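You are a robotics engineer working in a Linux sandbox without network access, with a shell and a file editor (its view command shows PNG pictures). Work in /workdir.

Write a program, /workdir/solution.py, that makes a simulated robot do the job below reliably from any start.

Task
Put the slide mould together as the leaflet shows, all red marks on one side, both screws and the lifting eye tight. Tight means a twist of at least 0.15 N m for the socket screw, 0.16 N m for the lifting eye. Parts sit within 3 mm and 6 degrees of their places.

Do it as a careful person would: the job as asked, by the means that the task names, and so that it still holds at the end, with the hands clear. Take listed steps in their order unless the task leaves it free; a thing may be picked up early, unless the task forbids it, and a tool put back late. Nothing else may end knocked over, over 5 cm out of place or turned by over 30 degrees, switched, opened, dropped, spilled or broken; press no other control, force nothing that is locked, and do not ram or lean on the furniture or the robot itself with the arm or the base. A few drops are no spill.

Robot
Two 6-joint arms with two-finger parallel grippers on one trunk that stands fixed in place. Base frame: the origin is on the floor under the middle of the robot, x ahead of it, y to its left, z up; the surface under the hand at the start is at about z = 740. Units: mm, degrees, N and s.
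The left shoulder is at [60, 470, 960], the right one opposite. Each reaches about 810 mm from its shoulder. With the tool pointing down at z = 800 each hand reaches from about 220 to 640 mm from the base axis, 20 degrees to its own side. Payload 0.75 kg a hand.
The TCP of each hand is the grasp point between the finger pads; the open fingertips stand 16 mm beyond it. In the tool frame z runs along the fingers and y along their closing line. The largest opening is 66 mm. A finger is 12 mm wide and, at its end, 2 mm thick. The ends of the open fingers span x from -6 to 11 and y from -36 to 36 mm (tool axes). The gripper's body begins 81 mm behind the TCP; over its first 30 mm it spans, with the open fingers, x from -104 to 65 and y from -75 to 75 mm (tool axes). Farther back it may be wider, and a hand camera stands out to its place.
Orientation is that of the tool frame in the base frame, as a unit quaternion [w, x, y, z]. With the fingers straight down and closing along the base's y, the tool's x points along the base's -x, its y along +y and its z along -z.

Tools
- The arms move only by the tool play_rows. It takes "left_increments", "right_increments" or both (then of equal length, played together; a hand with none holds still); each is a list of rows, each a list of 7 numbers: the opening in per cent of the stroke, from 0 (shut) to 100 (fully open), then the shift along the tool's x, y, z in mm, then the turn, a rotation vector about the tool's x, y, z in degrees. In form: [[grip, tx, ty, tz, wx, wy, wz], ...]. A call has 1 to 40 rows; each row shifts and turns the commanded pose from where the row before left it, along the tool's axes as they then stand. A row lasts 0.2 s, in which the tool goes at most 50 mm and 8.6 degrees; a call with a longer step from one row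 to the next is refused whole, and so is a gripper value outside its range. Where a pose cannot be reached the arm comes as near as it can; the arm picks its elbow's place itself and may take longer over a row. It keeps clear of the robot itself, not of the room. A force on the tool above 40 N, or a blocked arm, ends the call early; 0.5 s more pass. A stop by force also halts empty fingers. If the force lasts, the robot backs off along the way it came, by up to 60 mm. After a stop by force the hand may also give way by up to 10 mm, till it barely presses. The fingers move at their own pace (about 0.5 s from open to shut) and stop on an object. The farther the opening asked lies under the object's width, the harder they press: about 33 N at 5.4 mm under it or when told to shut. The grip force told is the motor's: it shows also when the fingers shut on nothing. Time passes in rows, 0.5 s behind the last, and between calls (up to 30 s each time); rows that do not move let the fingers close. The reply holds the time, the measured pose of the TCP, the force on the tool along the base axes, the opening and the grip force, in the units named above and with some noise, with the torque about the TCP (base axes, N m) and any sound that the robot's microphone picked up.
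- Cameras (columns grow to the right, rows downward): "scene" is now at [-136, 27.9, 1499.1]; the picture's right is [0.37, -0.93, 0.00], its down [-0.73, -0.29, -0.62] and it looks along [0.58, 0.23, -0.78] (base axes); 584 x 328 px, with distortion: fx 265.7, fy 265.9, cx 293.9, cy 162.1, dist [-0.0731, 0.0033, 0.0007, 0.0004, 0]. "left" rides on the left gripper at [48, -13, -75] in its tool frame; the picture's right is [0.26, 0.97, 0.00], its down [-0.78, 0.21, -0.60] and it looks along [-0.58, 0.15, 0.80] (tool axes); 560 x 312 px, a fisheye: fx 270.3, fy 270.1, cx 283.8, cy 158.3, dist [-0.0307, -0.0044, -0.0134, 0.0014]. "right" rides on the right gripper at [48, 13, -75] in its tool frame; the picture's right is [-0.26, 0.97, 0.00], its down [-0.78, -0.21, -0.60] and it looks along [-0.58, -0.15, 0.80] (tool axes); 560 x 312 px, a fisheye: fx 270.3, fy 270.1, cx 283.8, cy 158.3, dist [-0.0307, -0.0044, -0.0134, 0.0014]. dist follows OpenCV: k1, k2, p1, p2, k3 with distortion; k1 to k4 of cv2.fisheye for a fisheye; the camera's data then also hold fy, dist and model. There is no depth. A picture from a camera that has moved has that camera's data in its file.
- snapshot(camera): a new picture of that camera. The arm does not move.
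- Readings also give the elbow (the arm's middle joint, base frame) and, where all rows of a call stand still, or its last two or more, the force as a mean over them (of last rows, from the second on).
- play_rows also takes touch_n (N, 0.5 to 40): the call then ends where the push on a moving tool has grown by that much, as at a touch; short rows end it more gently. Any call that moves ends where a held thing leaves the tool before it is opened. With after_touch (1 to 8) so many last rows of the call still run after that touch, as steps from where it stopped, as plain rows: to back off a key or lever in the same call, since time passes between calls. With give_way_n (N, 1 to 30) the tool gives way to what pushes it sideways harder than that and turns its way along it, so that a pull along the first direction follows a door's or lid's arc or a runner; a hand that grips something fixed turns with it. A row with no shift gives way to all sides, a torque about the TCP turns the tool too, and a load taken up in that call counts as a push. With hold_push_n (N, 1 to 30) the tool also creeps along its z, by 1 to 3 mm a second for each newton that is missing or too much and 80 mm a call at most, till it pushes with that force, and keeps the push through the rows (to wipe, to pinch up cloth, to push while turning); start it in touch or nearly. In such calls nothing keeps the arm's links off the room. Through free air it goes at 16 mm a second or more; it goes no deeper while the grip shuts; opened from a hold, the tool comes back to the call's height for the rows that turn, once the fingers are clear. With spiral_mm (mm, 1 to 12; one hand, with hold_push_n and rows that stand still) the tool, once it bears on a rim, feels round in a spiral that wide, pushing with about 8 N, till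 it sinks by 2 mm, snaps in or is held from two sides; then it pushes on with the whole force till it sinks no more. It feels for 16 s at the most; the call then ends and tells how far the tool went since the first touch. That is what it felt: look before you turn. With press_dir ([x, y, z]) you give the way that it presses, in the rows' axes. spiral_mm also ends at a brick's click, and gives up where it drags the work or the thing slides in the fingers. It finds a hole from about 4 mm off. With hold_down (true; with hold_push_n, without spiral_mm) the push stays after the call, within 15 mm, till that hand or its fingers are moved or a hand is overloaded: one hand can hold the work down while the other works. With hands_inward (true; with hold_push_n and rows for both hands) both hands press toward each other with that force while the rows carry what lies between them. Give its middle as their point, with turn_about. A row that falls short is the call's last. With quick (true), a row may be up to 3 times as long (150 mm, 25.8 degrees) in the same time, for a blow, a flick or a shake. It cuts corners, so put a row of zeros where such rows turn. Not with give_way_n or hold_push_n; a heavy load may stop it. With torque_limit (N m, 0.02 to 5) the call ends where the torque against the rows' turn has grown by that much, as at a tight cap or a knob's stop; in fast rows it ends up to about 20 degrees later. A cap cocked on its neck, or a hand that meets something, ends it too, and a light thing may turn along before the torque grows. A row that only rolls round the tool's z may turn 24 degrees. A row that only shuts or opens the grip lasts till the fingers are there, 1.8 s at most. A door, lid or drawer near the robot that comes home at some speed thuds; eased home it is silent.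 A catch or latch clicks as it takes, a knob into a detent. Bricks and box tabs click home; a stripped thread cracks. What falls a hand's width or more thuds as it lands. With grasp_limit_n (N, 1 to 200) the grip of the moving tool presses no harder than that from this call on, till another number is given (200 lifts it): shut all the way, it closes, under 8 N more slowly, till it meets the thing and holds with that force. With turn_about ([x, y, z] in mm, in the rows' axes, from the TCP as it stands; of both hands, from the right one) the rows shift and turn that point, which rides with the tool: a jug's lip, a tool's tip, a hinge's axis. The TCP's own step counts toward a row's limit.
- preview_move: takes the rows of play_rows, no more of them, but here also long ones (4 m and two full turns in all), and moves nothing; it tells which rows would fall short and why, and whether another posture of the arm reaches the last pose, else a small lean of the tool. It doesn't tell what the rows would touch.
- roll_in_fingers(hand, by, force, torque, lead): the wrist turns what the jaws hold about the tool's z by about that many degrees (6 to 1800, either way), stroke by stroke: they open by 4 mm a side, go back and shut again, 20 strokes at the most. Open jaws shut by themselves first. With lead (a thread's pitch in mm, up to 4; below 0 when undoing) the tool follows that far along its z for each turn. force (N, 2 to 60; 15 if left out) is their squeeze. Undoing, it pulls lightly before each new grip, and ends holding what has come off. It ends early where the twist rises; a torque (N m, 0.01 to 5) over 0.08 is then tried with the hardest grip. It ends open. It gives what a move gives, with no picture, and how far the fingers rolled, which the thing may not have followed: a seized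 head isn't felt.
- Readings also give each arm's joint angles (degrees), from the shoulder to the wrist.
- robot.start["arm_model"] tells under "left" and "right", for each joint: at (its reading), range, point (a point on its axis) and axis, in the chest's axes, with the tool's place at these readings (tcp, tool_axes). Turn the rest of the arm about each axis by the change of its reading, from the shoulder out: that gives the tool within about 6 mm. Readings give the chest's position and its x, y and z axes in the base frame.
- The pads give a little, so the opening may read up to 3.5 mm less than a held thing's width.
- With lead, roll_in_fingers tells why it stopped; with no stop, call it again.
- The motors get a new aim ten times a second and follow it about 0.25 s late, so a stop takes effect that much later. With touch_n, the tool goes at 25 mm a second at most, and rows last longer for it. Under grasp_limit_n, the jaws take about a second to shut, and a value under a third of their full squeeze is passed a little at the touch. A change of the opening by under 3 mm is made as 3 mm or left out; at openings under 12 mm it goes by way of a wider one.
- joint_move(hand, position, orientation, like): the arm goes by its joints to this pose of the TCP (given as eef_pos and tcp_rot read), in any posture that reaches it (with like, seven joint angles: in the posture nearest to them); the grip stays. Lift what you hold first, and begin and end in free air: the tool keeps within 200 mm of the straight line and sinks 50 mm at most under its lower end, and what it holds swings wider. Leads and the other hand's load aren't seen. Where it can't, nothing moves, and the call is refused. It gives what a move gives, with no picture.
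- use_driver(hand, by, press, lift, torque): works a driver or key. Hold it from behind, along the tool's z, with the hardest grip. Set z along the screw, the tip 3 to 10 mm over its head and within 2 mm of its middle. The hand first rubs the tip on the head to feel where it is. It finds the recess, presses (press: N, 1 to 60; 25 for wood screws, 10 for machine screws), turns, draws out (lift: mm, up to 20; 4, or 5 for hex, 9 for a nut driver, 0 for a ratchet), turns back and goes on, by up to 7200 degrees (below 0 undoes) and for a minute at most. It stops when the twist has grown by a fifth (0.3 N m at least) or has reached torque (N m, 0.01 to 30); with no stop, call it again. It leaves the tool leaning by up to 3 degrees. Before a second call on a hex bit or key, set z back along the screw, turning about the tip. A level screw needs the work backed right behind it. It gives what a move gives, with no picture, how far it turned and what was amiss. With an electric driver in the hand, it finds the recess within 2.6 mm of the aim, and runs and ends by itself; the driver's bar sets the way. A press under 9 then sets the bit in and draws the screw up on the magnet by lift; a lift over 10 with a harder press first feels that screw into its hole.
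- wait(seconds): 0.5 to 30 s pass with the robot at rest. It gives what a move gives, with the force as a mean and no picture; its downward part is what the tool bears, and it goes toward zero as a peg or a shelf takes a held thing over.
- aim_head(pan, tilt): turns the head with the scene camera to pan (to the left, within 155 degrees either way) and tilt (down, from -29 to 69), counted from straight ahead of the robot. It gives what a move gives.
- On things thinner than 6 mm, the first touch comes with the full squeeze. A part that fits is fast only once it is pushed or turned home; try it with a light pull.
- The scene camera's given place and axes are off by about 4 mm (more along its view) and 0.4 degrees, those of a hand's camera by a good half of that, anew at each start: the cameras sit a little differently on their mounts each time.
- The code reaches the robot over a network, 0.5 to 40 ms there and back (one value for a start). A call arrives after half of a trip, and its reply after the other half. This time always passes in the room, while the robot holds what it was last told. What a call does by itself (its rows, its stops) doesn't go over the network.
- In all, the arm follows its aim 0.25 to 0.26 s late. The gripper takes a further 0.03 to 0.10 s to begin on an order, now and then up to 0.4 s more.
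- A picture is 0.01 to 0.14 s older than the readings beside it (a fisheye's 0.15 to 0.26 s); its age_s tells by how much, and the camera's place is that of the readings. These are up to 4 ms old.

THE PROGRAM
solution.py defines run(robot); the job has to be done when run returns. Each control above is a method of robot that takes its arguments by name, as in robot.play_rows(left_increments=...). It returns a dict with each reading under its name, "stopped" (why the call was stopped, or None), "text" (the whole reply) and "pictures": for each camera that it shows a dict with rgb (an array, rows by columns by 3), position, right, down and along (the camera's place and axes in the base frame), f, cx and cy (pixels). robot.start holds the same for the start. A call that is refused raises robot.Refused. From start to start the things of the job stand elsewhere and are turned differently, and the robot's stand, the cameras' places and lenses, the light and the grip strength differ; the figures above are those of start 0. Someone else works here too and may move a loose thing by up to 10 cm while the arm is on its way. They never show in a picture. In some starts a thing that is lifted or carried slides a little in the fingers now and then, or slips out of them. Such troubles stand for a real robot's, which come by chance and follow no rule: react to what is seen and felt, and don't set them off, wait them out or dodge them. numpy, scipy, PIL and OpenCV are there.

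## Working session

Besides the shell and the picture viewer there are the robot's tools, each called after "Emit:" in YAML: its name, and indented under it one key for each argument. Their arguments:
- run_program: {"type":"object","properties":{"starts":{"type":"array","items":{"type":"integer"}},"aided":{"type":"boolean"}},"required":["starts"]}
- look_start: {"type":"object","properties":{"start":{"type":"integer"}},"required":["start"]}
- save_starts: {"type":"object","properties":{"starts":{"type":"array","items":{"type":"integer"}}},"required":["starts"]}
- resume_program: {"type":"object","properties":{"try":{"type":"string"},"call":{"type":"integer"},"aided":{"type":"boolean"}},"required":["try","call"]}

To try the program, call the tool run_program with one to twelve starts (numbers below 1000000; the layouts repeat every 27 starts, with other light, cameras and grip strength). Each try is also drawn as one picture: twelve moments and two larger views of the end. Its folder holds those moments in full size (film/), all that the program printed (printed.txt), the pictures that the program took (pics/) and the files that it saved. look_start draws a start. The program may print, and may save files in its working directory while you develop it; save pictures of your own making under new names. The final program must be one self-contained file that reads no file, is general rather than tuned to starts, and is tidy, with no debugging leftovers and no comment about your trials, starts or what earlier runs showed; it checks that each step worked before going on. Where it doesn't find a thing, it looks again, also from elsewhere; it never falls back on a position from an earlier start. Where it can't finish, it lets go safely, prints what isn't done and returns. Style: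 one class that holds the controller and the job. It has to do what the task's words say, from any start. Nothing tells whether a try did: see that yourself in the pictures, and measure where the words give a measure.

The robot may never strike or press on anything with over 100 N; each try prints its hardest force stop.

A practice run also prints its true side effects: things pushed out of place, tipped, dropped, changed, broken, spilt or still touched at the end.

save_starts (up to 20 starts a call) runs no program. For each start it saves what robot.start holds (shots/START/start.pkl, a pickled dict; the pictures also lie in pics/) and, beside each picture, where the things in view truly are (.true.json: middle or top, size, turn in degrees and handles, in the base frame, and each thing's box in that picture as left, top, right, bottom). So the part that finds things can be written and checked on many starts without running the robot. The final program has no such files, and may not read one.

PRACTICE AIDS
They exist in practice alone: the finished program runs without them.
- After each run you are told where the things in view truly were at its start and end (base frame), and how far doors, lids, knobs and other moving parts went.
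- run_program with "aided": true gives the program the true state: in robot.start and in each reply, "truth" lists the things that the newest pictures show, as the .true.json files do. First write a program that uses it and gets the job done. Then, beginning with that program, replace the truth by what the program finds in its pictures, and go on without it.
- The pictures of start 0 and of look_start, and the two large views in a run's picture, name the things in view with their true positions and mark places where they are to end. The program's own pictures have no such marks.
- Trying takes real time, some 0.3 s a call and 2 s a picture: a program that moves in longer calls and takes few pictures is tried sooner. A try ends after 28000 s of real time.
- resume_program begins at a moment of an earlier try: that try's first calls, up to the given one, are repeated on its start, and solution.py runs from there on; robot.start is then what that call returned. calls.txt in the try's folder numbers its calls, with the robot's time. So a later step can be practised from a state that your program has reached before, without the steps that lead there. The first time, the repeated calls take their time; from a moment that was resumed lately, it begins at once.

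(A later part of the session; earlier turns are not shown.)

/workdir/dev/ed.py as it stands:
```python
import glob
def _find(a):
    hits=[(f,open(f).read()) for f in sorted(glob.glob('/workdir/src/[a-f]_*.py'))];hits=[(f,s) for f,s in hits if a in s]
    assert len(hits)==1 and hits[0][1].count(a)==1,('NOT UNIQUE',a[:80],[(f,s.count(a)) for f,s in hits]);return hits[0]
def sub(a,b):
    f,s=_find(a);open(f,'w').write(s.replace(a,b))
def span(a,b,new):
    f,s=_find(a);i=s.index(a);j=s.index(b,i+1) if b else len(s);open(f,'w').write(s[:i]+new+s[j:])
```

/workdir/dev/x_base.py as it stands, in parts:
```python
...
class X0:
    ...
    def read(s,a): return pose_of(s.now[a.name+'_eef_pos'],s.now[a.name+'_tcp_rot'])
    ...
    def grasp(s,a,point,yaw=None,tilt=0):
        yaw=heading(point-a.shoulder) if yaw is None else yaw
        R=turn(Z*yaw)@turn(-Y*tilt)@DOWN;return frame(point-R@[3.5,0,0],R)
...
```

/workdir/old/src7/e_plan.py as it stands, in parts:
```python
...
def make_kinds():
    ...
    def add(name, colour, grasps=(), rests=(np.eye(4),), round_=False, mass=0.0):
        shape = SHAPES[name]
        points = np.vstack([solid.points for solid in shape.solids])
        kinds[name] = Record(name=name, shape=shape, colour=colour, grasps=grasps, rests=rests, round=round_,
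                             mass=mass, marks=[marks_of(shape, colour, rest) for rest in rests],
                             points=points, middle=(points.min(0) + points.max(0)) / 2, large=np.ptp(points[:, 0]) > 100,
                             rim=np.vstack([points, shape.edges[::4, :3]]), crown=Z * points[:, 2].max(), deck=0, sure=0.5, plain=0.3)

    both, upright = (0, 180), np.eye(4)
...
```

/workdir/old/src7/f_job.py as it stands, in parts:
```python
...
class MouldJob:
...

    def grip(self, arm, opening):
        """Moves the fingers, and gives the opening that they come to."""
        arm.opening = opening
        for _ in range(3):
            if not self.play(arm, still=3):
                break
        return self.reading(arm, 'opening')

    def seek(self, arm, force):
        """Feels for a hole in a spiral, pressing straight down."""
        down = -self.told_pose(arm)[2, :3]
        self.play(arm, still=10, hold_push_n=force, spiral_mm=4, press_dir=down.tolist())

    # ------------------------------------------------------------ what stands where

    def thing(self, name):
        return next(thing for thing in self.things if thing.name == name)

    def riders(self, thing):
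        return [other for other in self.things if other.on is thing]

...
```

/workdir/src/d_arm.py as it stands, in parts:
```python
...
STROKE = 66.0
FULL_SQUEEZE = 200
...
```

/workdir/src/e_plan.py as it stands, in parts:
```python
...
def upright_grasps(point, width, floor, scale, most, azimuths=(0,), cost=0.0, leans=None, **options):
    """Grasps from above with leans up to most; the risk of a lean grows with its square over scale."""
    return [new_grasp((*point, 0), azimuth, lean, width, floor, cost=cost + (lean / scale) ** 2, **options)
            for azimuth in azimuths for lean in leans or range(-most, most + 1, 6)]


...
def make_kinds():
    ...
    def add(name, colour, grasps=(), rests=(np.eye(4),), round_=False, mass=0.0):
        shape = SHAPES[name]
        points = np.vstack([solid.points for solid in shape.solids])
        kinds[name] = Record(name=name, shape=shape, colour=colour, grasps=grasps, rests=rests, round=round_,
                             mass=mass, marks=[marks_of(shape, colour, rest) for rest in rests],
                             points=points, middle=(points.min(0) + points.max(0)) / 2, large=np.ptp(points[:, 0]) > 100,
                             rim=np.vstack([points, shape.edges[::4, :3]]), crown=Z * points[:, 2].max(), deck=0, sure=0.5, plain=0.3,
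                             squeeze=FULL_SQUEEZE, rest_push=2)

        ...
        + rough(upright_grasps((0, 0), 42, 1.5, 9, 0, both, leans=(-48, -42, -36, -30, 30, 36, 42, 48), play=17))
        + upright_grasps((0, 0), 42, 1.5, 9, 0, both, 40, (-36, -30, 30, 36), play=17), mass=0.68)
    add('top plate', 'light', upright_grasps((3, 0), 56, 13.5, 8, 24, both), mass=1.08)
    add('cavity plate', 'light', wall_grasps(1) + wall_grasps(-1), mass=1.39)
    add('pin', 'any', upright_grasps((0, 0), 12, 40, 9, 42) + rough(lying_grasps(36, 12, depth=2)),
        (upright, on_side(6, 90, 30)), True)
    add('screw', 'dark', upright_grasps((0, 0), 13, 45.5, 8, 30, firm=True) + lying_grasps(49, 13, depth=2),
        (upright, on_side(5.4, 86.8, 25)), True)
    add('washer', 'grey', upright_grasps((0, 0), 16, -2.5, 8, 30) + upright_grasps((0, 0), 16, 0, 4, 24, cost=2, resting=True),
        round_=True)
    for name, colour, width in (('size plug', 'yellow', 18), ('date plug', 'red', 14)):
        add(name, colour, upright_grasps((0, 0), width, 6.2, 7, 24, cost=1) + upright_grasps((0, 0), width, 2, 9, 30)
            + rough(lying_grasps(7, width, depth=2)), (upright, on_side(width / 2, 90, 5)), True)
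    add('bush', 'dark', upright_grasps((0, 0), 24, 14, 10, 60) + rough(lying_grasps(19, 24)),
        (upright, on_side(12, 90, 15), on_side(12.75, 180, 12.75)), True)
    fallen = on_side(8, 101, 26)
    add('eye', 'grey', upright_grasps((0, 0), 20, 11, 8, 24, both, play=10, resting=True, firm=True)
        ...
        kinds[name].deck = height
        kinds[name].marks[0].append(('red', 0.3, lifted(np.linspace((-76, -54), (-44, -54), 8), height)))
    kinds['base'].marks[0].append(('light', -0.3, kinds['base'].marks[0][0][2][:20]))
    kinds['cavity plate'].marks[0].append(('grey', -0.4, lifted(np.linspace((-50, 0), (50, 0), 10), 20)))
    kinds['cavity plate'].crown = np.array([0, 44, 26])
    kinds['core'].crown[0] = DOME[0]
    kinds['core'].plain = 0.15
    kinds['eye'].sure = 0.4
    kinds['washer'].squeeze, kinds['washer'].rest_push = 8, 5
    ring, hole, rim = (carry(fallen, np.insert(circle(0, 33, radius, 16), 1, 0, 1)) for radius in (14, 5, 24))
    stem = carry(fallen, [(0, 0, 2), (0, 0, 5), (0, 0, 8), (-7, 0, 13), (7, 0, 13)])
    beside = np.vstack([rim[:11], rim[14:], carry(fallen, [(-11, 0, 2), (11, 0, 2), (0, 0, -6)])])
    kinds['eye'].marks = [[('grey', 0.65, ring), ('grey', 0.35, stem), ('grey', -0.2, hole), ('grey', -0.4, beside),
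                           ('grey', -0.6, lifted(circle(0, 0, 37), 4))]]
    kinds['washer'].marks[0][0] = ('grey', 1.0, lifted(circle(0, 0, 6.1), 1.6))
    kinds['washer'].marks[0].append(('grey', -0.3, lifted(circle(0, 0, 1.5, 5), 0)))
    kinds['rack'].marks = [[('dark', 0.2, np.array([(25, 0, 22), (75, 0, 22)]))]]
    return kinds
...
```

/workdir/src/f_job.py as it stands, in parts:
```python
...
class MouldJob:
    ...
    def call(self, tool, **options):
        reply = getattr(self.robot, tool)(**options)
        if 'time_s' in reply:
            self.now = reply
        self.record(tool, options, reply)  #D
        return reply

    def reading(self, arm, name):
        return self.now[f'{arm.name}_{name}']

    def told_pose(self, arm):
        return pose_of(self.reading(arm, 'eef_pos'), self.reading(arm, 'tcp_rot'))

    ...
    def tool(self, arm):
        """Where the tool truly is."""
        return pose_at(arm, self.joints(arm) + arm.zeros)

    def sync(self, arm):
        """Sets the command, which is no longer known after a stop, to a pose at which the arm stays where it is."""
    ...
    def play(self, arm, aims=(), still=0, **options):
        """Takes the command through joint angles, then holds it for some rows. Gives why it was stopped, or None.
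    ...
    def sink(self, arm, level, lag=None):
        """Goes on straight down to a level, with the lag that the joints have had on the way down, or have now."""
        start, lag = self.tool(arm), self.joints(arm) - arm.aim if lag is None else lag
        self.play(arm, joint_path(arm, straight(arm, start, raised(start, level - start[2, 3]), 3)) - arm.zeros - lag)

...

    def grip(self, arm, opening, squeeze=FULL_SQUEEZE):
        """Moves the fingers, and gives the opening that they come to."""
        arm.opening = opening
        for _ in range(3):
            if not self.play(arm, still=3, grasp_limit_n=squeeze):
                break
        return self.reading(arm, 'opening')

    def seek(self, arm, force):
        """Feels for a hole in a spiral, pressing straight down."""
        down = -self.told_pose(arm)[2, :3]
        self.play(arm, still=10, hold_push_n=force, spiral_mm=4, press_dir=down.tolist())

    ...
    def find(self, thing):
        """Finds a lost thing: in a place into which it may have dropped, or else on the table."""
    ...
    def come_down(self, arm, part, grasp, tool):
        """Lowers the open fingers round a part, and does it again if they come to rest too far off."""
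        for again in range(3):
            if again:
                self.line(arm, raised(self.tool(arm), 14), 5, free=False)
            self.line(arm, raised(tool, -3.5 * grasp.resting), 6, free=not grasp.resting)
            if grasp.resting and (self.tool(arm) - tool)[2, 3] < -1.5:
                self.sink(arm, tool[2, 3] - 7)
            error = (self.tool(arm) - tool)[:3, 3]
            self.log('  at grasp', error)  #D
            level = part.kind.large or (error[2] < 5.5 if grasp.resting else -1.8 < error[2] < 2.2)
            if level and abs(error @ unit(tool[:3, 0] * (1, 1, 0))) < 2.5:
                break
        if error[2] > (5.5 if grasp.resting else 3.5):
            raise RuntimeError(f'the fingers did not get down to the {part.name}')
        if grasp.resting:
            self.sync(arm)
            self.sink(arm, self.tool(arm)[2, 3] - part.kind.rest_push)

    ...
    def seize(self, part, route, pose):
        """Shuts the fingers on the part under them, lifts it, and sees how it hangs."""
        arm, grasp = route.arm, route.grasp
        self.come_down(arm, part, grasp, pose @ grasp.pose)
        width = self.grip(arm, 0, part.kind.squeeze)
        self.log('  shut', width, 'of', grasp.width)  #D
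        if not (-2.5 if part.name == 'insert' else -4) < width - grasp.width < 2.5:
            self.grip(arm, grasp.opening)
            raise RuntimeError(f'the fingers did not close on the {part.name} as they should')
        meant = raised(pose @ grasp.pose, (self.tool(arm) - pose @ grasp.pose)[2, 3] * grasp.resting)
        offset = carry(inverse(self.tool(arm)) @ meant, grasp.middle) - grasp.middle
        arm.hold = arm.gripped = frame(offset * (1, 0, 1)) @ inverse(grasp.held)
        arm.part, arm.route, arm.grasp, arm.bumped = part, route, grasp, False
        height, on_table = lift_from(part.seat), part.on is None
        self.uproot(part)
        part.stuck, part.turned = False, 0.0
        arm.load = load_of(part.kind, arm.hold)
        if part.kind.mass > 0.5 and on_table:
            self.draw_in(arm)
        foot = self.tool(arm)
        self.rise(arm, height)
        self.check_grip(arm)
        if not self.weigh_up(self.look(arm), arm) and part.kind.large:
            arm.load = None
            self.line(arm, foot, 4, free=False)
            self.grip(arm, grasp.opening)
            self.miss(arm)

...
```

```bash
cd /workdir; cat > /tmp/w3.py <<'E'
import re,glob,pickle,sys,numpy as np
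for f in sorted(glob.glob('runs/040_start*/out.txt')):
    L=open(f).read().split('\n');D=pickle.load(open(f.replace('out.txt','log.pkl'),'rb'))
    V=[(int(l.split()[0]),l[l.find('('):l.find(')')+1]) for l in L if 'VARIANT' in l]
    for i,c in enumerate(D['calls']):
        r=c[2]
        if isinstance(r,dict) and r.get('stopped'):
            v=[x for n,x in V if n<=i]
            print(f[5:17],i,c[0],v[-1] if v else None,str(r['stopped'])[:70],{k:x for k,x in c[1].items() if 'incr' not in k and k!='press_dir'})
E
python3 /tmp/w3.py; grep -h FAIL runs/040_start*/out.txt | head -30; cat dev/g_debug.py | head -120
```

```text
040_start0/o 116 play_rows ('h', 12, 15) stopped in row 3 (right hand): the held thing left the tool; the comma {}
040_start0/o 167 play_rows ('n', 8, 17) stopped in row 1 (right hand): the force on the tool passed its limit  {'grasp_limit_n': 200}
040_start0/o 297 play_rows ('n', 8, 15) stopped in row 10 (left hand): the held thing left the tool; the comma {}
040_start13/ 106 play_rows ('n', 8, 17) stopped in row 1 (right hand): the force on the tool passed its limit  {'grasp_limit_n': 200}
040_start13/ 149 play_rows ('s', 12, 15) stopped in row 1 (right hand): the force on the tool passed its limit  {'grasp_limit_n': 200}
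040_start13/ 222 play_rows ('n', 8, 15) stopped in row 1 (left hand): the force on the tool passed its limit a {'grasp_limit_n': 200}
040_start13/ 249 play_rows ('n', 8, 15) stopped in row 1 (right hand): the force on the tool passed its limit  {'grasp_limit_n': 200}
040_start13/ 262 play_rows ('n', 8, 15) stopped in row 4 (right hand): the held thing left the tool; the comma {}
040_start13/ 413 play_rows ('n', 8, 17) stopped in row 1 (right hand): the force on the tool passed its limit  {'grasp_limit_n': 200}
040_start15/ 111 play_rows ('n', 8, 17) stopped in row 1 (right hand): the force on the tool passed its limit  {'grasp_limit_n': 200}
040_start15/ 225 play_rows ('n', 8, 15) stopped in row 1 (left hand): the force on the tool passed its limit a {'grasp_limit_n': 200}
040_start17/ 258 play_rows ('n', 8, 15) stopped in row 1 (left hand): the force on the tool passed its limit a {'grasp_limit_n': 200}
040_start17/ 266 play_rows ('n', 8, 15) stopped in row 4 (left hand): the held thing left the tool; the comman {}
040_start21/ 291 play_rows ('n', 3.5, 15) stopped in row 7 (right hand): the held thing left the tool; the comma {}
040_start21/ 468 play_rows ('n', 8, 17) stopped in row 8 (left hand): the held thing left the tool; the comman {}
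040_start21/ 521 play_rows ('s', 12, 15) stopped in row 9 (left hand): the held thing left the tool; the comman {}
040_start25/ 172 play_rows ('n', 8, 15) stopped in row 5 (left hand): the held thing left the tool; the comman {}
040_start25/ 342 play_rows ('n', 8, 17) stopped in row 1 (right hand): the force on the tool passed its limit  {'grasp_limit_n': 200}
040_start25/ 386 play_rows ('s', 12, 15) stopped in row 2 (right hand): the held thing left the tool; the comma {}
040_start25/ 579 play_rows ('h', 12, 15) stopped in row 7 (right hand): the force on the tool passed its limit  {'hold_push_n': 12}
040_start25/ 597 play_rows ('n', 8, 17) stopped in row 3 (left hand): the held thing left the tool; the comman {}
040_start3/o 89 play_rows ('n', 8, 17) stopped in row 5 (left hand): the held thing left the tool; the comman {}
040_start3/o 251 play_rows ('n', 8, 15) stopped in row 8 (right hand): the held thing left the tool; the comma {}
040_start3/o 399 play_rows ('n', 8, 17) stopped in row 1 (right hand): the force on the tool passed its limit  {'grasp_limit_n': 200}
040_start7/o 174 play_rows ('h', 12, 15) stopped in row 7 (right hand): the force on the tool passed its limit  {'hold_push_n': 12}
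118 FAIL the washer slipped out of the fingers
171 FAIL the fingers did not close on the washer as they should
299 FAIL the washer slipped out of the fingers
110 FAIL the fingers did not close on the washer as they should
264 FAIL the washer slipped out of the fingers
417 FAIL the fingers did not close on the washer as they should
431 FAIL the washer is not where it was
115 FAIL the fingers did not close on the washer as they should
135 FAIL the fingers did not close on the washer as they should
150 FAIL the fingers did not close on the washer as they should
268 FAIL the washer slipped out of the fingers
186 FAIL the fingers did not close on the washer as they should
201 FAIL the fingers did not close on the washer as they should
293 FAIL the washer slipped out of the fingers
470 FAIL the washer slipped out of the fingers
523 FAIL the washer slipped out of the fingers
108 FAIL the fingers did not close on the washer as they should
174 FAIL the washer slipped out of the fingers
204 FAIL the fingers did not close on the washer as they should
346 FAIL the fingers did not close on the washer as they should
388 FAIL the washer slipped out of the fingers
583 FAIL the fingers did not close on the washer as they should
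599 FAIL the washer slipped out of the fingers
625 FAIL the fingers did not close on the washer as they should
91 FAIL the washer slipped out of the fingers
114 FAIL the fingers did not close on the washer as they should
253 FAIL the washer slipped out of the fingers
403 FAIL the fingers did not close on the washer as they should
414 FAIL the washer is not where it was
111 FAIL the fingers did not close on the washer as they should
import pickle,os,time,traceback
np.set_printoptions(precision=2,suppress=True,linewidth=200)
NAMES={'mould base':'base','tread insert':'insert','last core':'core','parts rack':'rack','guide pin':'pin','socket screw':'screw','sprue bush':'bush','lifting eye':'eye'}
DBG=Record(out=None,calls=[],truth={},T={},n=0,lags=[],views=[],summary=[],trouble=0)
def wrap(a): return (a+180)%360-180
def _log(s,*a):
    if DBG.out is None: DBG.out=open('out.txt','w');os.makedirs('dbg',exist_ok=True)
    print('%d'%len(DBG.calls),*[('%.2f'%x if isinstance(x,(float,np.floating)) else np.array(x) if isinstance(x,list) and x and isinstance(x[0],float) else x) for x in a],file=DBG.out,flush=True)
    if a[0]=='TROUBLE':
        DBG.summary.append('%d:%s'%(len(DBG.calls),str(a[1])[:60]));DBG.trouble+=1
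        pickle.dump(dict(things=[(t.name,t.pose,t.on and t.on.name,t.place) for t in s.things],wall=s.wall,clutter=s.clutter,offside=s.offside,arms=[(a.root,a.zeros) for a in s.arms]),open('dbg/state%d.pkl'%len(DBG.calls),'wb')) if 'no way' in str(a[1]) or 'no room' in str(a[1]) else 0
        if DBG.trouble>MAXTROUBLE: raise KeyboardInterrupt
def _record(s,tool,o,r):
    DBG.calls.append((tool,o,{k:v for k,v in r.items() if k not in('pictures','text')}))
    if r.get('truth'):
        DBG.T={}
        for t in r['truth']: DBG.T.setdefault(NAMES.get(t['name'],t['name']),[]).append(t)
        DBG.truth.update(DBG.T)
    ex=[l for l in r['text'].split('\n') if not l.startswith(('left_','right_','time_s','chest','head pan','taken','stops so far')) and 'allow a turn' not in l]
    if ex: s.log('  !',' | '.join(ex).replace('; the commanded pose is now the measured one',''))
def _truth(name,p):
    L=DBG.T.get(name,[])
    if not L: return 'T?'
    t=min(L,key=lambda t:np.linalg.norm(np.array(t['centre'])-p));return t
def _cmp(thing,pose):
    c=middle_of(thing,pose) if thing.name!='eye' else carry(pose,(0,0,26));t=_truth(thing.name,c)
    if t=='T?': return t
    return 'dT %s yaw %d tilt %d foot %d(%d)'%((c-t['centre'])[:2].round(1),0 if thing.kind.round else wrap(yaw_of(pose)-t['yaw']),t['tilt'],t['foot_top_z'][0]-740,pose[2,3]-740)
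def _draw(v,bodies,name,others=(),tinted=False):
    s=2;im=cv2.resize((255*(np.asarray(v.data['rgb'])/255.)**.8).astype(np.uint8),None,fx=s,fy=s,interpolation=cv2.INTER_CUBIC)
    for b in bodies:
        e=visible(v,b,list(bodies)+list(others))
        if not len(e): continue
        _,px,n=trace(v,b.pose,e);o,st=match(v.tint_slopes if tinted else v.slopes,px,n,e[:,6],.8)
        for p,oo,ss in zip(px,o,st): cv2.circle(im,tuple(np.round(((p+.5)*s-.5)*16).astype(int)),14,(0,255,0) if abs(oo)<1 and ss>.15 else (255,0,255),-1,cv2.LINE_AA,4)
    im=im[::-1,::-1] if v.fisheye else im
    cv2.imwrite('dbg/%04d_%s.jpg'%(len(DBG.calls),name.replace(' ','')),im[...,::-1],[cv2.IMWRITE_JPEG_QUALITY,88])
def _note_fit(s,what,v,thing,f):
    s.log(' ',what,thing.name,f.score,f.seen if len(f.seen)<3 else sum(f.seen),step_between(thing.pose,f.pose) if thing.pose is not None else '',_cmp(thing,f.pose))
    _draw(v,[new_body(thing.shape,f.pose)]+[new_body(r.shape,f.pose@r.place) for r in s.riders(thing)],what+'_'+thing.name,s.near(f.pose[:3,3],thing),thing.name=='eye' and f.pose[2,3]<770)
def _note_guesses(s,v,thing,G):
    s.log('  guesses',thing.name,'hand' if v.fisheye else 'scene',' '.join('(%d,%d %d e%d c%d)'%(*middle_of(thing,g.pose)[:2],yaw_of(g.pose),g.score*100,g.colour*100) for g in G[:5]),_cmp(thing,G[0].pose) if G else '')
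    if G: _draw(v,[new_body(thing.shape,g.pose) for g in G[:1]],'guess_'+thing.name,(),thing.name=='eye')
def _note_hold(s,v,arm,b):
    P=s.tool(arm)@b.pose;pv=frame(arm.grasp.middle);s.log('  hold',arm.part.name,b.score,b.seen,step_between(pv,b.pose@inverse(arm.hold)@pv),'tilt %.1f'%angle_between(P[:3,2],Z),_cmp(arm.part,P))
    _draw(v,[new_body(arm.part.shape,b.pose)],'hold_'+arm.part.name)
def _note_view(s,arm,v):
    DBG.views.append(dict(call=len(DBG.calls),arm=arm.name,data={k:x for k,x in v.data.items() if k!='rgb'},tool=s.tool(arm),mount=arm.mount.copy(),opening=arm.opening_read,part=arm.part and arm.part.name,hold=arm.hold,joints=s.joints(arm),
        things=[(t.name,t.pose,t.on and t.on.name,t.place) for t in s.things],T=DBG.T))
def _note_lag(s,arm,q,run,free):
    if free: DBG.lags.append((arm.name,q,run,s.joints(arm)-arm.aim,s.joints(arm)-q,arm.load and (arm.load.place,arm.load.mass)))
def _note_route(s,part,r):
    G=r.start@r.grasp.pose;H=r.end@r.grasp.pose
    s.log('ROUTE t=%d'%s.now['time_s'],part.name,r.arm.name,'grasp',r.number,'cost %.1f'%r.cost,'lean %d->%d'%(angle_between(G[:3,2],-Z),angle_between(H[:3,2],-Z)),r.start[:3,3].round(),'->',r.end[:3,3].round(),'seat' if r.seat else 'table')
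def _note_calibration(s):
    for a in s.arms: s.log('zeros',a.name,a.zeros,step_between(a.told.root,a.root))
def _note_world(s):
    for t in s.things[:8]:
        DBG.T=DBG.truth;s.log('world',t.name,None if t.pose is None else (t.pose[:2,3].round(),_cmp(t,t.pose)))
def _rel(s,part):
    c=middle_of(part) if part.name!='eye' else carry(part.pose,(0,0,26));t=_truth(part.name,c);B=DBG.truth.get('base')
    if t=='T?' or not B: return None
    B=flat(*B[0]['centre'][:2],TABLE,B[0]['yaw']);return carry(inverse(B),t['centre'])[:2]-carry(inverse(s.base.pose),c)[:2],t['foot_top_z'][0]-part.pose[2,3],t['tilt']
def _note_done(s,part,h):
    r=_rel(s,part);s.log('DONE' if part.done else 'NOTHOME',part.name,h,_cmp(part,part.pose),r and r[0])
    if part.done and r and (np.linalg.norm(r[0])>3.5 or r[2]>3 or abs(r[1])>2.5): DBG.summary.append('%d:BAD %s %s'%(len(DBG.calls),part.name,r))
    if not part.done: DBG.summary.append('%d:NOTHOME %s'%(len(DBG.calls),part.name))
    if part.name==STOPAFTER and all(t.done for t in s.things if t.name==part.name): raise KeyboardInterrupt
def _note_stroke(s,arm,part,turned,angle,width,stop,poses,twist,error,shift,sag):
    s.log('  stroke %d +%d of %d'%(turned,angle,10*len(poses)-10),'w',width,'stop' if stop else '','lim',twist,'err',error,'shift',shift[:2],'sag',sag,'tq',s.reading(arm,'torque')[2],'w',s.reading(arm,'opening'))
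    if STROKELOOK: s.call('snapshot',camera=arm.name);t=_truth(part.name,s.tool(arm)[:3,3]);s.log('     ',t if t=='T?' else (t['centre'],t['yaw'],t['tilt'],t['foot_top_z']))
for _k,_v in list(globals().items()):
    if _k in('_log','_record') or _k.startswith('_note_'): setattr(MouldJob,_k[1:],_v)
MAXTROUBLE,STOPAFTER,STROKELOOK=5,None,True
def run(robot):
    s=MouldJob(robot);t=time.process_time()
    try: s.run()
    except KeyboardInterrupt: pass
    except Exception: s.log(traceback.format_exc());print('CRASH',traceback.format_exc()[-300:])
    finally:
        print('t=%d cpu=%d done=%d'%(s.now['time_s'],time.process_time()-t,sum(t.done for t in s.things)),'; '.join(DBG.summary)[:700])
        pickle.dump(dict(calls=DBG.calls,views=DBG.views,lags=DBG.lags),open('log.pkl','wb'))
```

```bash
cd /workdir; cat > /tmp/e11.py <<'E'
exec(open('/workdir/dev/ed.py').read())
span("    def grip(self, arm, opening, squeeze=FULL_SQUEEZE):","    def seek(self",'''    def grip(self, arm, opening):
        """Moves the fingers, and gives the opening that they come to."""
        arm.opening = opening
        for _ in range(3):
            if not self.play(arm, still=3):
                break
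        return self.reading(arm, 'opening')

    def pinch(self, arm):
        """Shuts the fingers while their tips press lightly on what a thin part lies on."""
        rows = [[100 * arm.opening / STROKE] + [0] * 6] * 6 + [[0] * 7] * 5
        self.call('play_rows', **{f'{arm.name}_increments': rows}, hold_push_n=6, press_dir=self.down(arm))
        arm.aim = None
        return self.grip(arm, 0)

    def down(self, arm):
        """Straight down, in the tool's axes."""
        return (-self.told_pose(arm)[2, :3]).tolist()

''')
sub('''        down = -self.told_pose(arm)[2, :3]
        self.play(arm, still=10, hold_push_n=force, spiral_mm=4, press_dir=down.tolist())''','''        self.play(arm, still=10, hold_push_n=force, spiral_mm=4, press_dir=self.down(arm))''')
sub('''        if grasp.resting:
            self.sync(arm)
            self.sink(arm, self.tool(arm)[2, 3] - part.kind.rest_push)''','''        if grasp.resting and part.name != 'washer':
            self.sync(arm)
            self.sink(arm, self.tool(arm)[2, 3] - 2)''')
sub("width = self.grip(arm, 0, part.kind.squeeze)","width = self.pinch(arm) if grasp.resting and part.name == 'washer' else self.grip(arm, 0)")
sub(''', deck=0, sure=0.5, plain=0.3,
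                             squeeze=FULL_SQUEEZE, rest_push=2)''',''',
                             deck=0, sure=0.5, plain=0.3)''')
sub("    kinds['washer'].squeeze, kinds['washer'].rest_push = 8, 5\n","")
sub("upright_grasps((0, 0), 16, 0, 4, 24, cost=2, resting=True)","upright_grasps((0, 0), 16, 0, 2.5, 24, cost=2, resting=True)")
E
python3 /tmp/e11.py; grep -n FULL_SQUEEZE src/*.py; cat src/d_arm.py
```

```text
src/d_arm.py:11:FULL_SQUEEZE = 200
# ---------------------------------------------------------------- arms

DOWN = np.diag([-1.0, 1.0, -1.0])
UPPER_ARM, FOREARM, HAND = np.array([59.5, 0, 300]), 300.0, 199.75
LINKS = (0 * Z, 0 * Z, UPPER_ARM, FOREARM * Z, 0 * Z, 0 * Z)
LOWEST = np.array([-175, -104, 2, -174, 6, -174.0])
HIGHEST = np.array([175, 75, 178, 174, 125, 174.0])
STEEPEST = 69.6
LIFTABLE = 12.6
STROKE = 66.0
FULL_SQUEEZE = 200
LAG = np.array([[0, 0, -0.15, 0], [0.15, 0.15, -0.4, -0.09], [0.1, 0.05, -0.3, -0.05],
                [0, 0, -0.3, 0], [0, 0, -0.32, 0], [0, 0, -0.3, 0]])


def new_arm(name, side):
    """told is the arm as its readings have it. root and zeros say where it truly stands and points.

    lag weighs the terms of lag_terms for each joint, and lag_doubt is the covariance of those weights."""
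    root = frame((60, 470 * side, 960))
    return Record(name=name, sign=-side, told=Record(root=root, sign=-side, zeros=np.zeros(6)), root=root,
                  zeros=np.zeros(6), park=frame((250, 600 * side, 1050), DOWN), aim=None, command=None, opening=STROKE, mounts=[], mount=None,
                  lag=LAG.copy(), lag_doubt=np.tile(np.diag([0.3, 0.05, 0.15, 0.03]) ** 2, (6, 1, 1)),
                  part=None, route=None, grasp=None, hold=None, gripped=None, bumped=False, load=None, parked=False, view=None, opening_read=STROKE)


def spread_over(poses, points):
    """Points of a frame at each of many poses."""
    return np.asarray(points) @ np.swapaxes(poses[..., :3, :3], -1, -2) + poses[..., None, :3, 3]


def joint_axes(arm):
    return Z * arm.sign, Y, Y, Z * arm.sign, Y, Z * arm.sign


def links(arm, joints):
    """Frames at the shoulder's two joints, the elbow, the wrist's three joints and the TCP."""
    frames = [arm.root]
    for angle, axis, link in zip(joints, joint_axes(arm), LINKS):
        frames.append(frames[-1] @ frame(link, turn(axis * angle)))
    return frames[1:] + [frames[-1] @ frame(HAND * Z)]


def pose_at(arm, joints):
    return links(arm, joints)[-1]


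def reach_at(arm, height):
    """How far out from the shoulder the wrist can get, at a height over it."""
    elbow = turn(Y * (STEEPEST + arm.zeros[1])) @ UPPER_ARM
    bent = elbow[0] + np.sqrt(np.clip(FOREARM ** 2 - (height - elbow[2]) ** 2, 0, None))
    stretched = np.sqrt(np.clip((np.linalg.norm(UPPER_ARM) + FOREARM) ** 2 - height ** 2, 0, None))
    return np.where(height < 2 * elbow[2], bent, stretched)


def solve(arm, poses, slack=0):
    """Joint angles for poses of the TCP, and how many mm of reach each leaves to spare (below 0: out of reach).

    A joint may be past its range by slack (degrees); it is then held at the end of it."""
    local = inverse(arm.root) @ poses
    wrist = local[..., :3, 3] - HAND * local[..., :3, 2]
    upper, span = np.linalg.norm(UPPER_ARM), np.linalg.norm(wrist, axis=-1)
    bend = np.arccos(np.clip((span ** 2 - upper ** 2 - FOREARM ** 2) / (2 * upper * FOREARM), -1, 1))
    kink = np.arctan2(UPPER_ARM[0], UPPER_ARM[2])
    pitch = np.arccos(wrist[..., 2] / span) - np.arctan2(FOREARM * np.sin(bend), upper + FOREARM * np.cos(bend)) + bend
    swing = np.arctan2(wrist[..., 1], wrist[..., 0])
    side = np.stack([-np.sin(swing), np.cos(swing), 0 * swing], -1)
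    ahead = np.stack([np.cos(swing) * np.sin(pitch), np.sin(swing) * np.sin(pitch), np.cos(pitch)], -1)
    rest = np.stack([np.cross(side, ahead), side, ahead], -2) @ local[..., :3, :3]
    joints = np.degrees(np.stack([arm.sign * swing, pitch - bend - kink, bend + kink,
                                  arm.sign * np.arctan2(rest[..., 1, 2], rest[..., 0, 2]),
                                  np.arccos(np.clip(rest[..., 2, 2], -1, 1)),
                                  arm.sign * np.arctan2(rest[..., 2, 1], -rest[..., 2, 0])], -1))
    read = (joints - arm.zeros + 180) % 360 - 180
    allowed = ((read > LOWEST - slack) & (read < HIGHEST + slack)).all(-1) & (span > 170)
    joints = (read.clip(LOWEST, HIGHEST) if slack else read) + arm.zeros
    return joints, np.where(allowed, reach_at(arm, wrist[..., 2]) - np.hypot(wrist[..., 0], wrist[..., 1]), -1)


def as_read(arm, poses):
    """Many true poses of the TCP, as the arm's readings would have them."""
    out = arm.told.root
    for angles, axis, link in zip((solve(arm, poses)[0] - arm.zeros).T, joint_axes(arm), LINKS):
        steps = np.tile(frame(link), (len(poses), 1, 1))
        steps[:, :3, :3] = Rotation.from_rotvec(np.outer(angles, axis), degrees=True).as_matrix()
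        out = out @ steps
    return out @ frame(HAND * Z)


def within_reach(arm, pose, spare=12):
    """The pose, drawn toward the shoulder as far as that is needed to reach it."""
    wrist = carry(pose, -HAND * Z) - arm.root[:3, 3]
    return shifted(pose, -unit(wrist * (1, 1, 0)) * max(0, np.hypot(*wrist[:2]) - reach_at(arm, wrist[2]) + spare))


def lag_terms(arm, joints, way):
    """What each joint's lag behind its command grows with: gravity's torque on it, and the way it is going."""
    frames = links(arm, joints)
    masses = [(2, (frames[1] + frames[2])[:3, 3] / 2, 0.8), (3, (frames[2] + frames[3])[:3, 3] / 2, 0.7),
              (6, carry(frames[5], 70 * Z), 1.1)]
    if arm.load:
        masses.append((6, carry(frames[6], arm.load.place), arm.load.mass))
    torque = np.array([sum(-0.00981 * mass * np.cross(link[:3, :3] @ axis, place - link[:3, 3])[2]
                           for last, place, mass in masses if index < last)
                       for index, (link, axis) in enumerate(zip(frames, joint_axes(arm)))])
    return np.c_[np.ones(6), torque, way, way * np.abs(torque)]


def strain(arm, tools, load):
    """Gravity's torque on the shoulder (N m) at each of many poses. Above LIFTABLE it can hold and sink, but not lift."""
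    pitch = np.radians(solve(arm, tools)[0][..., 1])
    hand, wrist, weight = np.moveaxis(spread_over(inverse(arm.root) @ tools, [(70 - HAND) * Z, -HAND * Z, load.place]), -2, 0)
    outward = unit(wrist * (1, 1, 0))
    elbow = UPPER_ARM[0] * np.cos(pitch) + UPPER_ARM[2] * np.sin(pitch)
    return 0.00981 * (0.75 * elbow + ((0.35 * wrist + 1.1 * hand + load.mass * weight) * outward).sum(-1))


def spare_shoulder(arm, here, path):
    """Joint angles along the same way of the TCP, with the tool tilted wherever the shoulder would have to lift too much."""
    eased = [here]
    for joints in path:
        frames = links(arm, joints)
        if joints[1] < eased[-1][1] and strain(arm, frames[-1], arm.load) > LIFTABLE:
            tools = np.array([frame(frames[-1][:3, 3], turn(frames[1][:3, 1] * angle) @ frames[-1][:3, :3])
                              for angle in np.arange(0, 20, 0.25)])
            options, spare = solve(arm, tools)
            enough = (options[:, 1] >= eased[-1][1]) | (np.r_[spare[1:], 0] < 3)
            joints = options[enough.argmax()]
        eased.append(joints)
    return np.array(eased[1:])


def learn_lag(arm, joints, run, lag):
    """Updates the weights of the joints that have just gone some way (run), from the lag that they show."""
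    terms = lag_terms(arm, joints, np.sign(run))
    errors = lag - (terms * arm.lag).sum(1)
    arm.lag_doubt[:, 0, 0] += 0.08 ** 2
    for joint in np.flatnonzero(np.abs(run) > 0.8):
        doubt = arm.lag_doubt[joint]
        gain = doubt @ terms[joint] / (terms[joint] @ doubt @ terms[joint] + 0.2 ** 2)
        arm.lag[joint] += gain * np.clip(errors[joint], -1.5, 1.5)
        doubt -= np.outer(gain, terms[joint] @ doubt)


def joint_path(arm, poses):
    joints, spare = solve(arm, np.array([within_reach(arm, pose, 2) for pose in poses]), 5)
    if (spare < 0).any():
        raise RuntimeError(f'the {arm.name} arm cannot reach there')
    return joints


def straight(arm, start, end, step):
    """Poses along a straight line, about step (mm) apart."""
    gap = step_between(start, end)
    count = int(max(np.linalg.norm(gap[:3]) / step, np.linalg.norm(gap[3:]) / 8)) + 1
    return [between(start, end, (index + 1) / count) for index in range(count)]


def aimed(arm, tool, opening):
    """The hand's latest picture as if taken from a pose of the tool, with the fingers and their load in the way."""
    view = Record(**vars(arm.view))
    view.pose = tool @ arm.mount
    view.screens = [new_body(finger_shape(opening), inverse(arm.mount))]
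    if arm.part:
        view.screens.append(new_body(arm.part.shape, inverse(arm.mount) @ arm.hold))
    return view


def viewpoints(arm, point, distance, tilts, rolls, lowest=0):
    """Poses of the tool from which the hand's camera looks at a point."""
    target = carry(arm.mount, distance * unit(Z - 0.2 * Y))
    tools = []
    for roll in rolls:
        for tilt in tilts:
            axes = turn(Z * heading(point - arm.root[:3, 3])) @ turn(-Y * tilt) @ DOWN @ turn(Z * roll)
            tool = frame(point - axes @ target, axes)
            tools.append(raised(tool, max(0, lowest - tool[2, 3])))
    return tools


def new_sighting(arm, joints, view, thing, found):
    """A thing's pose as a hand's camera saw it, with the weights that its misfit gets in the thing's own frame."""
    lever = np.cross(np.eye(3), found.pose[:3, :3] @ thing.kind.middle)
    gain = np.block([[found.pose[:3, :3], np.radians(lever.T @ found.pose[:3, :3])], [np.zeros((3, 3)), found.pose[:3, :3]]])
    doubt = np.linalg.inv(gain.T @ found.firmness @ gain + 1e-3 * np.eye(6)) + np.diag([0.4] * 3 + [0.1] * 3) ** 2
    return Record(arm=arm, joints=joints, name=thing.name, pose=inverse(view.pose) @ found.pose,
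                  weight=np.linalg.cholesky(np.linalg.inv(doubt)).T)


def calibrate(arms, sightings, guesses):
    """Finds each arm's joint zeros and root from sightings of things that lie flat on the table.

    guesses says roughly where those things lie. Gives where they do lie, and each sighting's misfit."""
    names = sorted({sighting.name for sighting in sightings})
    spread = np.r_[np.tile([3] * 6 + [8, 8, 2, 0.4, 0.4], len(arms)), np.tile([10, 10, 2], len(names))]

    def apply(values):
        for arm, own in zip(arms, values[:11 * len(arms)].reshape(-1, 11)):
            arm.zeros, arm.root = own[:6], moved(arm.told.root, np.r_[own[6:], 0])
        return {name: moved(guesses[name], [x, y, 0, 0, 0, yaw])
                for name, (x, y, yaw) in zip(names, values[11 * len(arms):].reshape(-1, 3))}

    def misfits(values):
        places = apply(values)
        seen = [pose_at(s.arm, s.joints + s.arm.zeros) @ s.arm.mount @ s.pose for s in sightings]
        return np.concatenate([s.weight @ step_between(pose, places[s.name]) for s, pose in zip(sightings, seen)]
                              + [values / spread])

    values = least_squares(misfits, np.zeros(len(spread)), x_scale=spread, max_nfev=5).x
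    result = least_squares(misfits, values, x_scale=spread, loss='soft_l1', max_nfev=10)
    return apply(result.x), np.sqrt((result.fun[:-len(spread)].reshape(-1, 6) ** 2).mean(1))
```

```bash
cd /workdir; cat dev/ex.sh; grep -n TROUBLE runs/037_start5/out.txt; bash dev/ex.sh 037_start5 560 760 . 200 | tail -60
```

```text
#!/bin/bash
# ex.sh run lo hi [pattern] [width]
awk -v a=$2 -v b=$3 '$1>=a && $1<=b' /workdir/runs/$1/out.txt | grep -E "${4:-.}" | sed -E 's/ +/ /g; s/\[ /[/g; s/\. /.0 /g' | cut -c1-${5:-170}
353:572 TROUBLE the core slipped out of the fingers
379:616 TROUBLE the base is not where it was
401:677 TROUBLE the base is nowhere to be seen
422:732 TROUBLE the base is nowhere to be seen
443:787 TROUBLE the base is nowhere to be seen
464:842 TROUBLE the base is nowhere to be seen
485:897 TROUBLE the base is nowhere to be seen
613 hold top plate 0.85 [181] [0.16 -0.08 -0.13 -0.02 0.06 -0.05] tilt 0.4 dT [1.7 -4.3] yaw 0 tilt 0 foot 95(95)
613 track base 0.49 87 [-2.65 0.55 0.01 -0.05 -0.02 -0.66] dT [2.6 -5.2] yaw 0 tilt 0 foot 0(0)
613 guesses base hand (563,340 -154 e36 c14) (588,343 -145 e21 c14) (583,340 101 e4 c11) dT [93.8 117.0 ] yaw -18 tilt 0 foot 0(0)
616 track base 0.00 0 [0.0 0.0 0.0 0.0 0.0 0.] dT [0.3 -6.6] yaw 0 tilt 0 foot 0(0)
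616 guesses base hand (596,325 -116 e11 c8) (574,342 104 e7 c7) (594,332 120 e3 c7) dT [126.1 101.8] yaw 19 tilt 0 foot 0(0)
616 TROUBLE the base is not where it was
619 set down [-0.49 -0.18 0.08]
624 scene camera [0.83 0.83 0.74 0.77 0.32 0.49]
624 guesses base scene (590,160 89 e24 c48) (599,470 82 e23 c47) (595,140 95 e22 c47) dT [120.1 -63.0 ] yaw -134 tilt 0 foot 0(0)
627 guesses base hand (592,166 89 e14 c41) (594,134 87 e16 c34) (581,188 78 e14 c32) (584,148 101 e14 c32) (590,170 -93 e16 c27) dT [122.7 -57.6] yaw -134 tilt 0 foot 0(0)
627 guesses base scene (678,337 -85 e27 c47) (590,160 89 e24 c50) (679,134 -82 e27 c46) (677,229 -85 e28 c44) (604,470 79 e24 c46) dT [208.1 113.2] yaw 50 tilt 0 foot 0(0)
630 guesses base hand (688,326 -88 e19 c31) (684,339 -85 e15 c36) (686,308 -84 e13 c33) (687,371 -89 e11 c35) dT [218.3 102.9] yaw 47 tilt 0 foot 0(1)
633 guesses base hand (593,172 92 e11 c29) (589,160 89 e9 c30) (589,132 90 e9 c30) (571,152 109 e7 c29) dT [123.2 -51.2] yaw -131 tilt 0 foot 0(0)
636 guesses base hand (677,168 -86 e18 c40) (684,130 -80 e14 c38) (706,106 -45 e13 c32) (693,118 -69 e12 c34) dT [207.8 -55.2] yaw 49 tilt 0 foot 0(0)
639 guesses base hand (685,242 -85 e18 c36) (684,263 -89 e16 c39) (677,204 -94 e14 c26) (689,194 -78 e13 c22) dT [215.5 18.3] yaw 50 tilt 0 foot 0(0)
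642 guesses base hand (625,485 -158 e7 c30) (604,493 84 e7 c28) (615,467 -127 e4 c32) (600,466 -143 e4 c30) dT [155.7 261.1] yaw -22 tilt 0 foot 0(0)
645 guesses base hand (481,-174 -79 e9 c19) (457,-236 0 e6 c22) (477,-232 3 e6 c21) (432,-236 0 e6 c20) (475,-195 -49 e4 c22) dT [11.4 -398.9] yaw 56 tilt 0 foot 0(0)
649 guesses base hand (701,-243 -173 e7 c11) (696,-221 176 e5 c12) (701,-101 -179 e5 c11) (700,-137 178 e5 c11) (699,-155 177 e5 c12) dT [231.5 -467.2] yaw -37 tilt 0 foot 0(0)
652 guesses base hand (437,72 -138 e11 c20) (458,69 -125 e10 c15) (449,71 -130 e9 c16) (476,-198 -46 e7 c18) (464,-200 -39 e7 c18) dT [-32.1 -151.9] yaw -2 tilt 0 foot 0(0)
656 guesses base hand (698,-195 7 e7 c52) (693,-216 -4 e7 c49) (629,-204 14 e4 c47) (623,-195 6 e6 c43) (633,-215 -5 e5 c43) dT [229.0 -419.3] yaw 143 tilt 0 foot 0(0)
659 guesses base hand (478,218 -130 e31 c29) (460,228 -128 e24 c39) (461,239 -144 e20 c33) (448,240 -150 e17 c25) (435,237 -155 e20 c18) dT [8.2 -5.7] yaw 5 tilt 0 foot 0(0)
662 guesses base hand (472,218 -136 e65 c18) (474,224 -131 e20 c15) (466,222 -141 e16 c1) (491,218 -120 e13 c6) dT [2.2 -5.5] yaw 0 tilt 0 foot 0(0)
665 guesses base hand (665,270 -89 e23 c36) (676,130 -80 e17 c41) (675,169 -83 e19 c32) (670,282 -85 e17 c33) (698,118 -49 e14 c37) dT [195.5 46.0 ] yaw 46 tilt 0 foot 0(0)
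668 guesses base hand (472,220 -136 e74 c29) (388,351 115 e10 c37) (473,382 56 e15 c26) (479,399 25 e9 c37) (462,408 40 e12 c28) dT [2.4 -3.9] yaw 0 tilt 0 foot 0(1)
671 guesses base hand (680,335 -84 e23 c50) (678,348 -84 e22 c50) (678,379 -84 e22 c43) (676,296 -83 e18 c50) (595,335 88 e18 c47) dT [210.3 111.0 ] yaw 51 tilt 0 foot 0(0)
674 guesses base hand (458,672 175 e9 c20) (457,642 -179 e7 c21) (458,606 175 e7 c21) (461,627 179 e6 c21) (480,559 33 e7 c18) dT [-11.4 448.3] yaw -48 tilt 0 foot 0(0)
677 guesses base hand (602,474 86 e13 c29) (414,353 123 e12 c29) (491,377 39 e10 c30) (655,469 119 e12 c27) (540,383 1 e10 c28) dT [132.0 250.6] yaw -137 tilt 0 foot 0(0)
677 TROUBLE the base is nowhere to be seen
679 scene camera [0.83 0.82 0.74 0.76 0.33 0.5 ]
679 guesses base scene (678,337 -85 e27 c47) (590,160 89 e24 c50) (595,140 95 e23 c47) dT [208.1 113.2] yaw 50 tilt 0 foot 0(0)
682 guesses base hand (595,172 88 e15 c40) (594,134 87 e15 c35) (581,190 77 e15 c33) (590,159 93 e14 c35) (568,180 93 e16 c26) dT [125.3 -51.3] yaw -135 tilt 0 foot 0(0)
682 guesses base scene (678,337 -85 e27 c47) (590,160 89 e24 c50) (679,134 -82 e27 c46) (677,229 -85 e28 c44) (595,140 95 e23 c47) dT [208.1 113.2] yaw 50 tilt 0 foot 0(0)
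685 guesses base hand (683,337 -85 e16 c35) (684,353 -90 e14 c32) (687,308 -83 e13 c32) (687,373 -89 e10 c34) dT [213.9 113.9] yaw 50 tilt 0 foot 0(0)
688 guesses base hand (593,172 91 e10 c29) (589,132 90 e9 c29) (589,160 90 e9 c29) (571,152 109 e6 c28) dT [123.8 -51.2] yaw -132 tilt 0 foot 0(0)
691 guesses base hand (677,168 -86 e17 c40) (685,128 -79 e15 c38) (707,105 -45 e14 c33) (692,119 -69 e12 c34) dT [207.5 -55.2] yaw 49 tilt 0 foot 0(0)
694 guesses base hand (684,263 -89 e17 c39) (685,242 -85 e17 c35) (677,205 -94 e16 c25) (689,194 -77 e14 c22) dT [214.2 39.9] yaw 46 tilt 0 foot 0(0)
697 guesses base hand (601,466 -143 e5 c30) (617,466 -127 e5 c31) (617,484 -158 e4 c30) (601,487 -166 e4 c28) dT [131.3 242.7] yaw -7 tilt 0 foot 0(0)
700 guesses base hand (453,-224 0 e6 c22) (143,-421 149 e6 c21) (481,-222 10 e6 c22) (146,-399 135 e7 c19) (437,-235 0 e6 c20) dT [-16.6 -448.2] yaw 135 tilt 0 foot 0(0)
704 guesses base hand (695,-212 168 e6 c13) (700,-99 179 e5 c12) (702,-117 178 e5 c12) (697,-199 169 e5 c13) (697,-165 178 e5 c12) dT [225.2 -436.7] yaw -55 tilt 0 foot 0(0)
707 guesses base hand (434,74 -139 e9 c20) (447,74 -129 e10 c15) (459,68 -126 e10 c16) (477,-198 -46 e7 c18) (464,-199 -39 e6 c18) dT [-35.4 -149.5] yaw -3 tilt 0 foot 0(0)
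711 guesses base hand (699,-195 7 e8 c52) (692,-216 -4 e7 c50) (633,-204 13 e5 c47) (622,-205 15 e5 c47) (641,-215 -5 e4 c44) dT [229.1 -419.4] yaw 143 tilt 0 foot 0(0)
714 guesses base hand (455,229 -131 e25 c37) (464,220 -122 e21 c25) (460,239 -145 e19 c30) (475,226 -121 e19 c23) (435,237 -155 e21 c17) dT [-14.9 5.3] yaw 4 tilt 0 foot 0(0)
717 guesses base hand (673,297 -90 e27 c31) (665,269 -89 e22 c36) (677,131 -80 e18 c40) (676,172 -83 e22 c31) (684,140 -75 e17 c34) dT [203.4 73.8] yaw 45 tilt 0 foot 0(0)
720 guesses base hand (471,219 -136 e72 c29) (386,351 114 e10 c37) (478,380 48 e13 c31) (479,398 24 e9 c39) (460,408 40 e13 c28) dT [1.6 -4.1] yaw 0 tilt 0 foot 0(0)
723 guesses base hand (473,217 -134 e38 c16) (505,251 46 e18 c2) (486,223 -122 e12 c2) (466,208 -121 e13 c0) dT [3.6 -6.1] yaw 1 tilt 0 foot 0(0)
726 guesses base hand (472,218 -136 e73 c43) (677,351 -85 e21 c50) (679,375 -85 e22 c43) (678,337 -94 e21 c44) (596,333 89 e16 c47) dT [2.5 -5.2] yaw 0 tilt 0 foot 0(0)
729 guesses base hand (459,675 174 e8 c20) (456,613 -178 e8 c20) (458,641 -175 e8 c19) (461,582 -176 e6 c22) (460,627 179 e7 c21) dT [-10.5 451.4] yaw -49 tilt 0 foot 0(0)
732 guesses base hand (602,474 85 e12 c29) (491,377 39 e10 c30) (538,384 1 e10 c29) (666,476 125 e9 c30) (415,355 123 e10 c29) dT [132.1 250.7] yaw -138 tilt 0 foot 0(0)
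732 TROUBLE the base is nowhere to be seen
734 scene camera [0.83 0.82 0.74 0.78 0.34 0.5 ]
734 guesses base scene (677,334 -85 e28 c47) (589,160 89 e24 c50) (596,140 95 e22 c47) dT [207.9 110.5] yaw 50 tilt 0 foot 0(0)
737 guesses base hand (594,167 88 e15 c41) (594,134 87 e16 c35) (580,187 78 e16 c32) (589,160 93 e14 c35) (590,171 -93 e16 c28) dT [124.6 -56.8] yaw -135 tilt 0 foot 0(0)
737 guesses base scene (677,351 -83 e32 c46) (677,334 -85 e28 c47) (589,160 89 e24 c50) (679,134 -82 e26 c46) (677,229 -85 e28 c44) dT [207.2 127.4] yaw 52 tilt 0 foot 0(0)
740 guesses base hand (686,369 -90 e13 c34) (680,339 -88 e13 c31) (680,349 -89 e10 c32) (679,322 -83 e9 c32) dT [216.0 145.9] yaw 45 tilt 0 foot 0(0)
743 guesses base hand (588,171 94 e11 c29) (589,132 90 e9 c30) (589,157 94 e7 c28) (566,155 113 e5 c30) dT [118.1 -52.5] yaw -129 tilt 0 foot 0(0)
746 guesses base hand (678,168 -86 e17 c40) (685,124 -78 e14 c39) (692,118 -69 e13 c34) (706,106 -45 e13 c33) dT [208.4 -55.7] yaw 49 tilt 0 foot 0(0)
749 guesses base hand (685,241 -85 e18 c35) (684,263 -89 e16 c39) (677,205 -95 e16 c26) (688,194 -78 e14 c22) dT [215.5 17.6] yaw 50 tilt 0 foot 0(0)
752 guesses base hand (599,488 89 e8 c31) (599,472 81 e8 c30) (607,460 -123 e5 c31) (600,487 -166 e4 c29) dT [129.3 264.9] yaw -134 tilt 0 foot 0(0)
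755 guesses base hand (480,-206 21 e8 c19) (479,-231 4 e5 c21) (433,-193 -30 e6 c21) (466,-189 -45 e4 c22) (430,-172 -51 e5 c19) dT [10.1 -430.8] yaw 157 tilt 0 foot 0(0)
759 guesses base hand (695,-212 168 e6 c14) (700,-81 170 e6 c13) (699,-99 179 e5 c13) (700,-143 178 e5 c13) (696,-197 172 e5 c14) dT [225.2 -436.1] yaw -55 tilt 0 foot 0(0)
```

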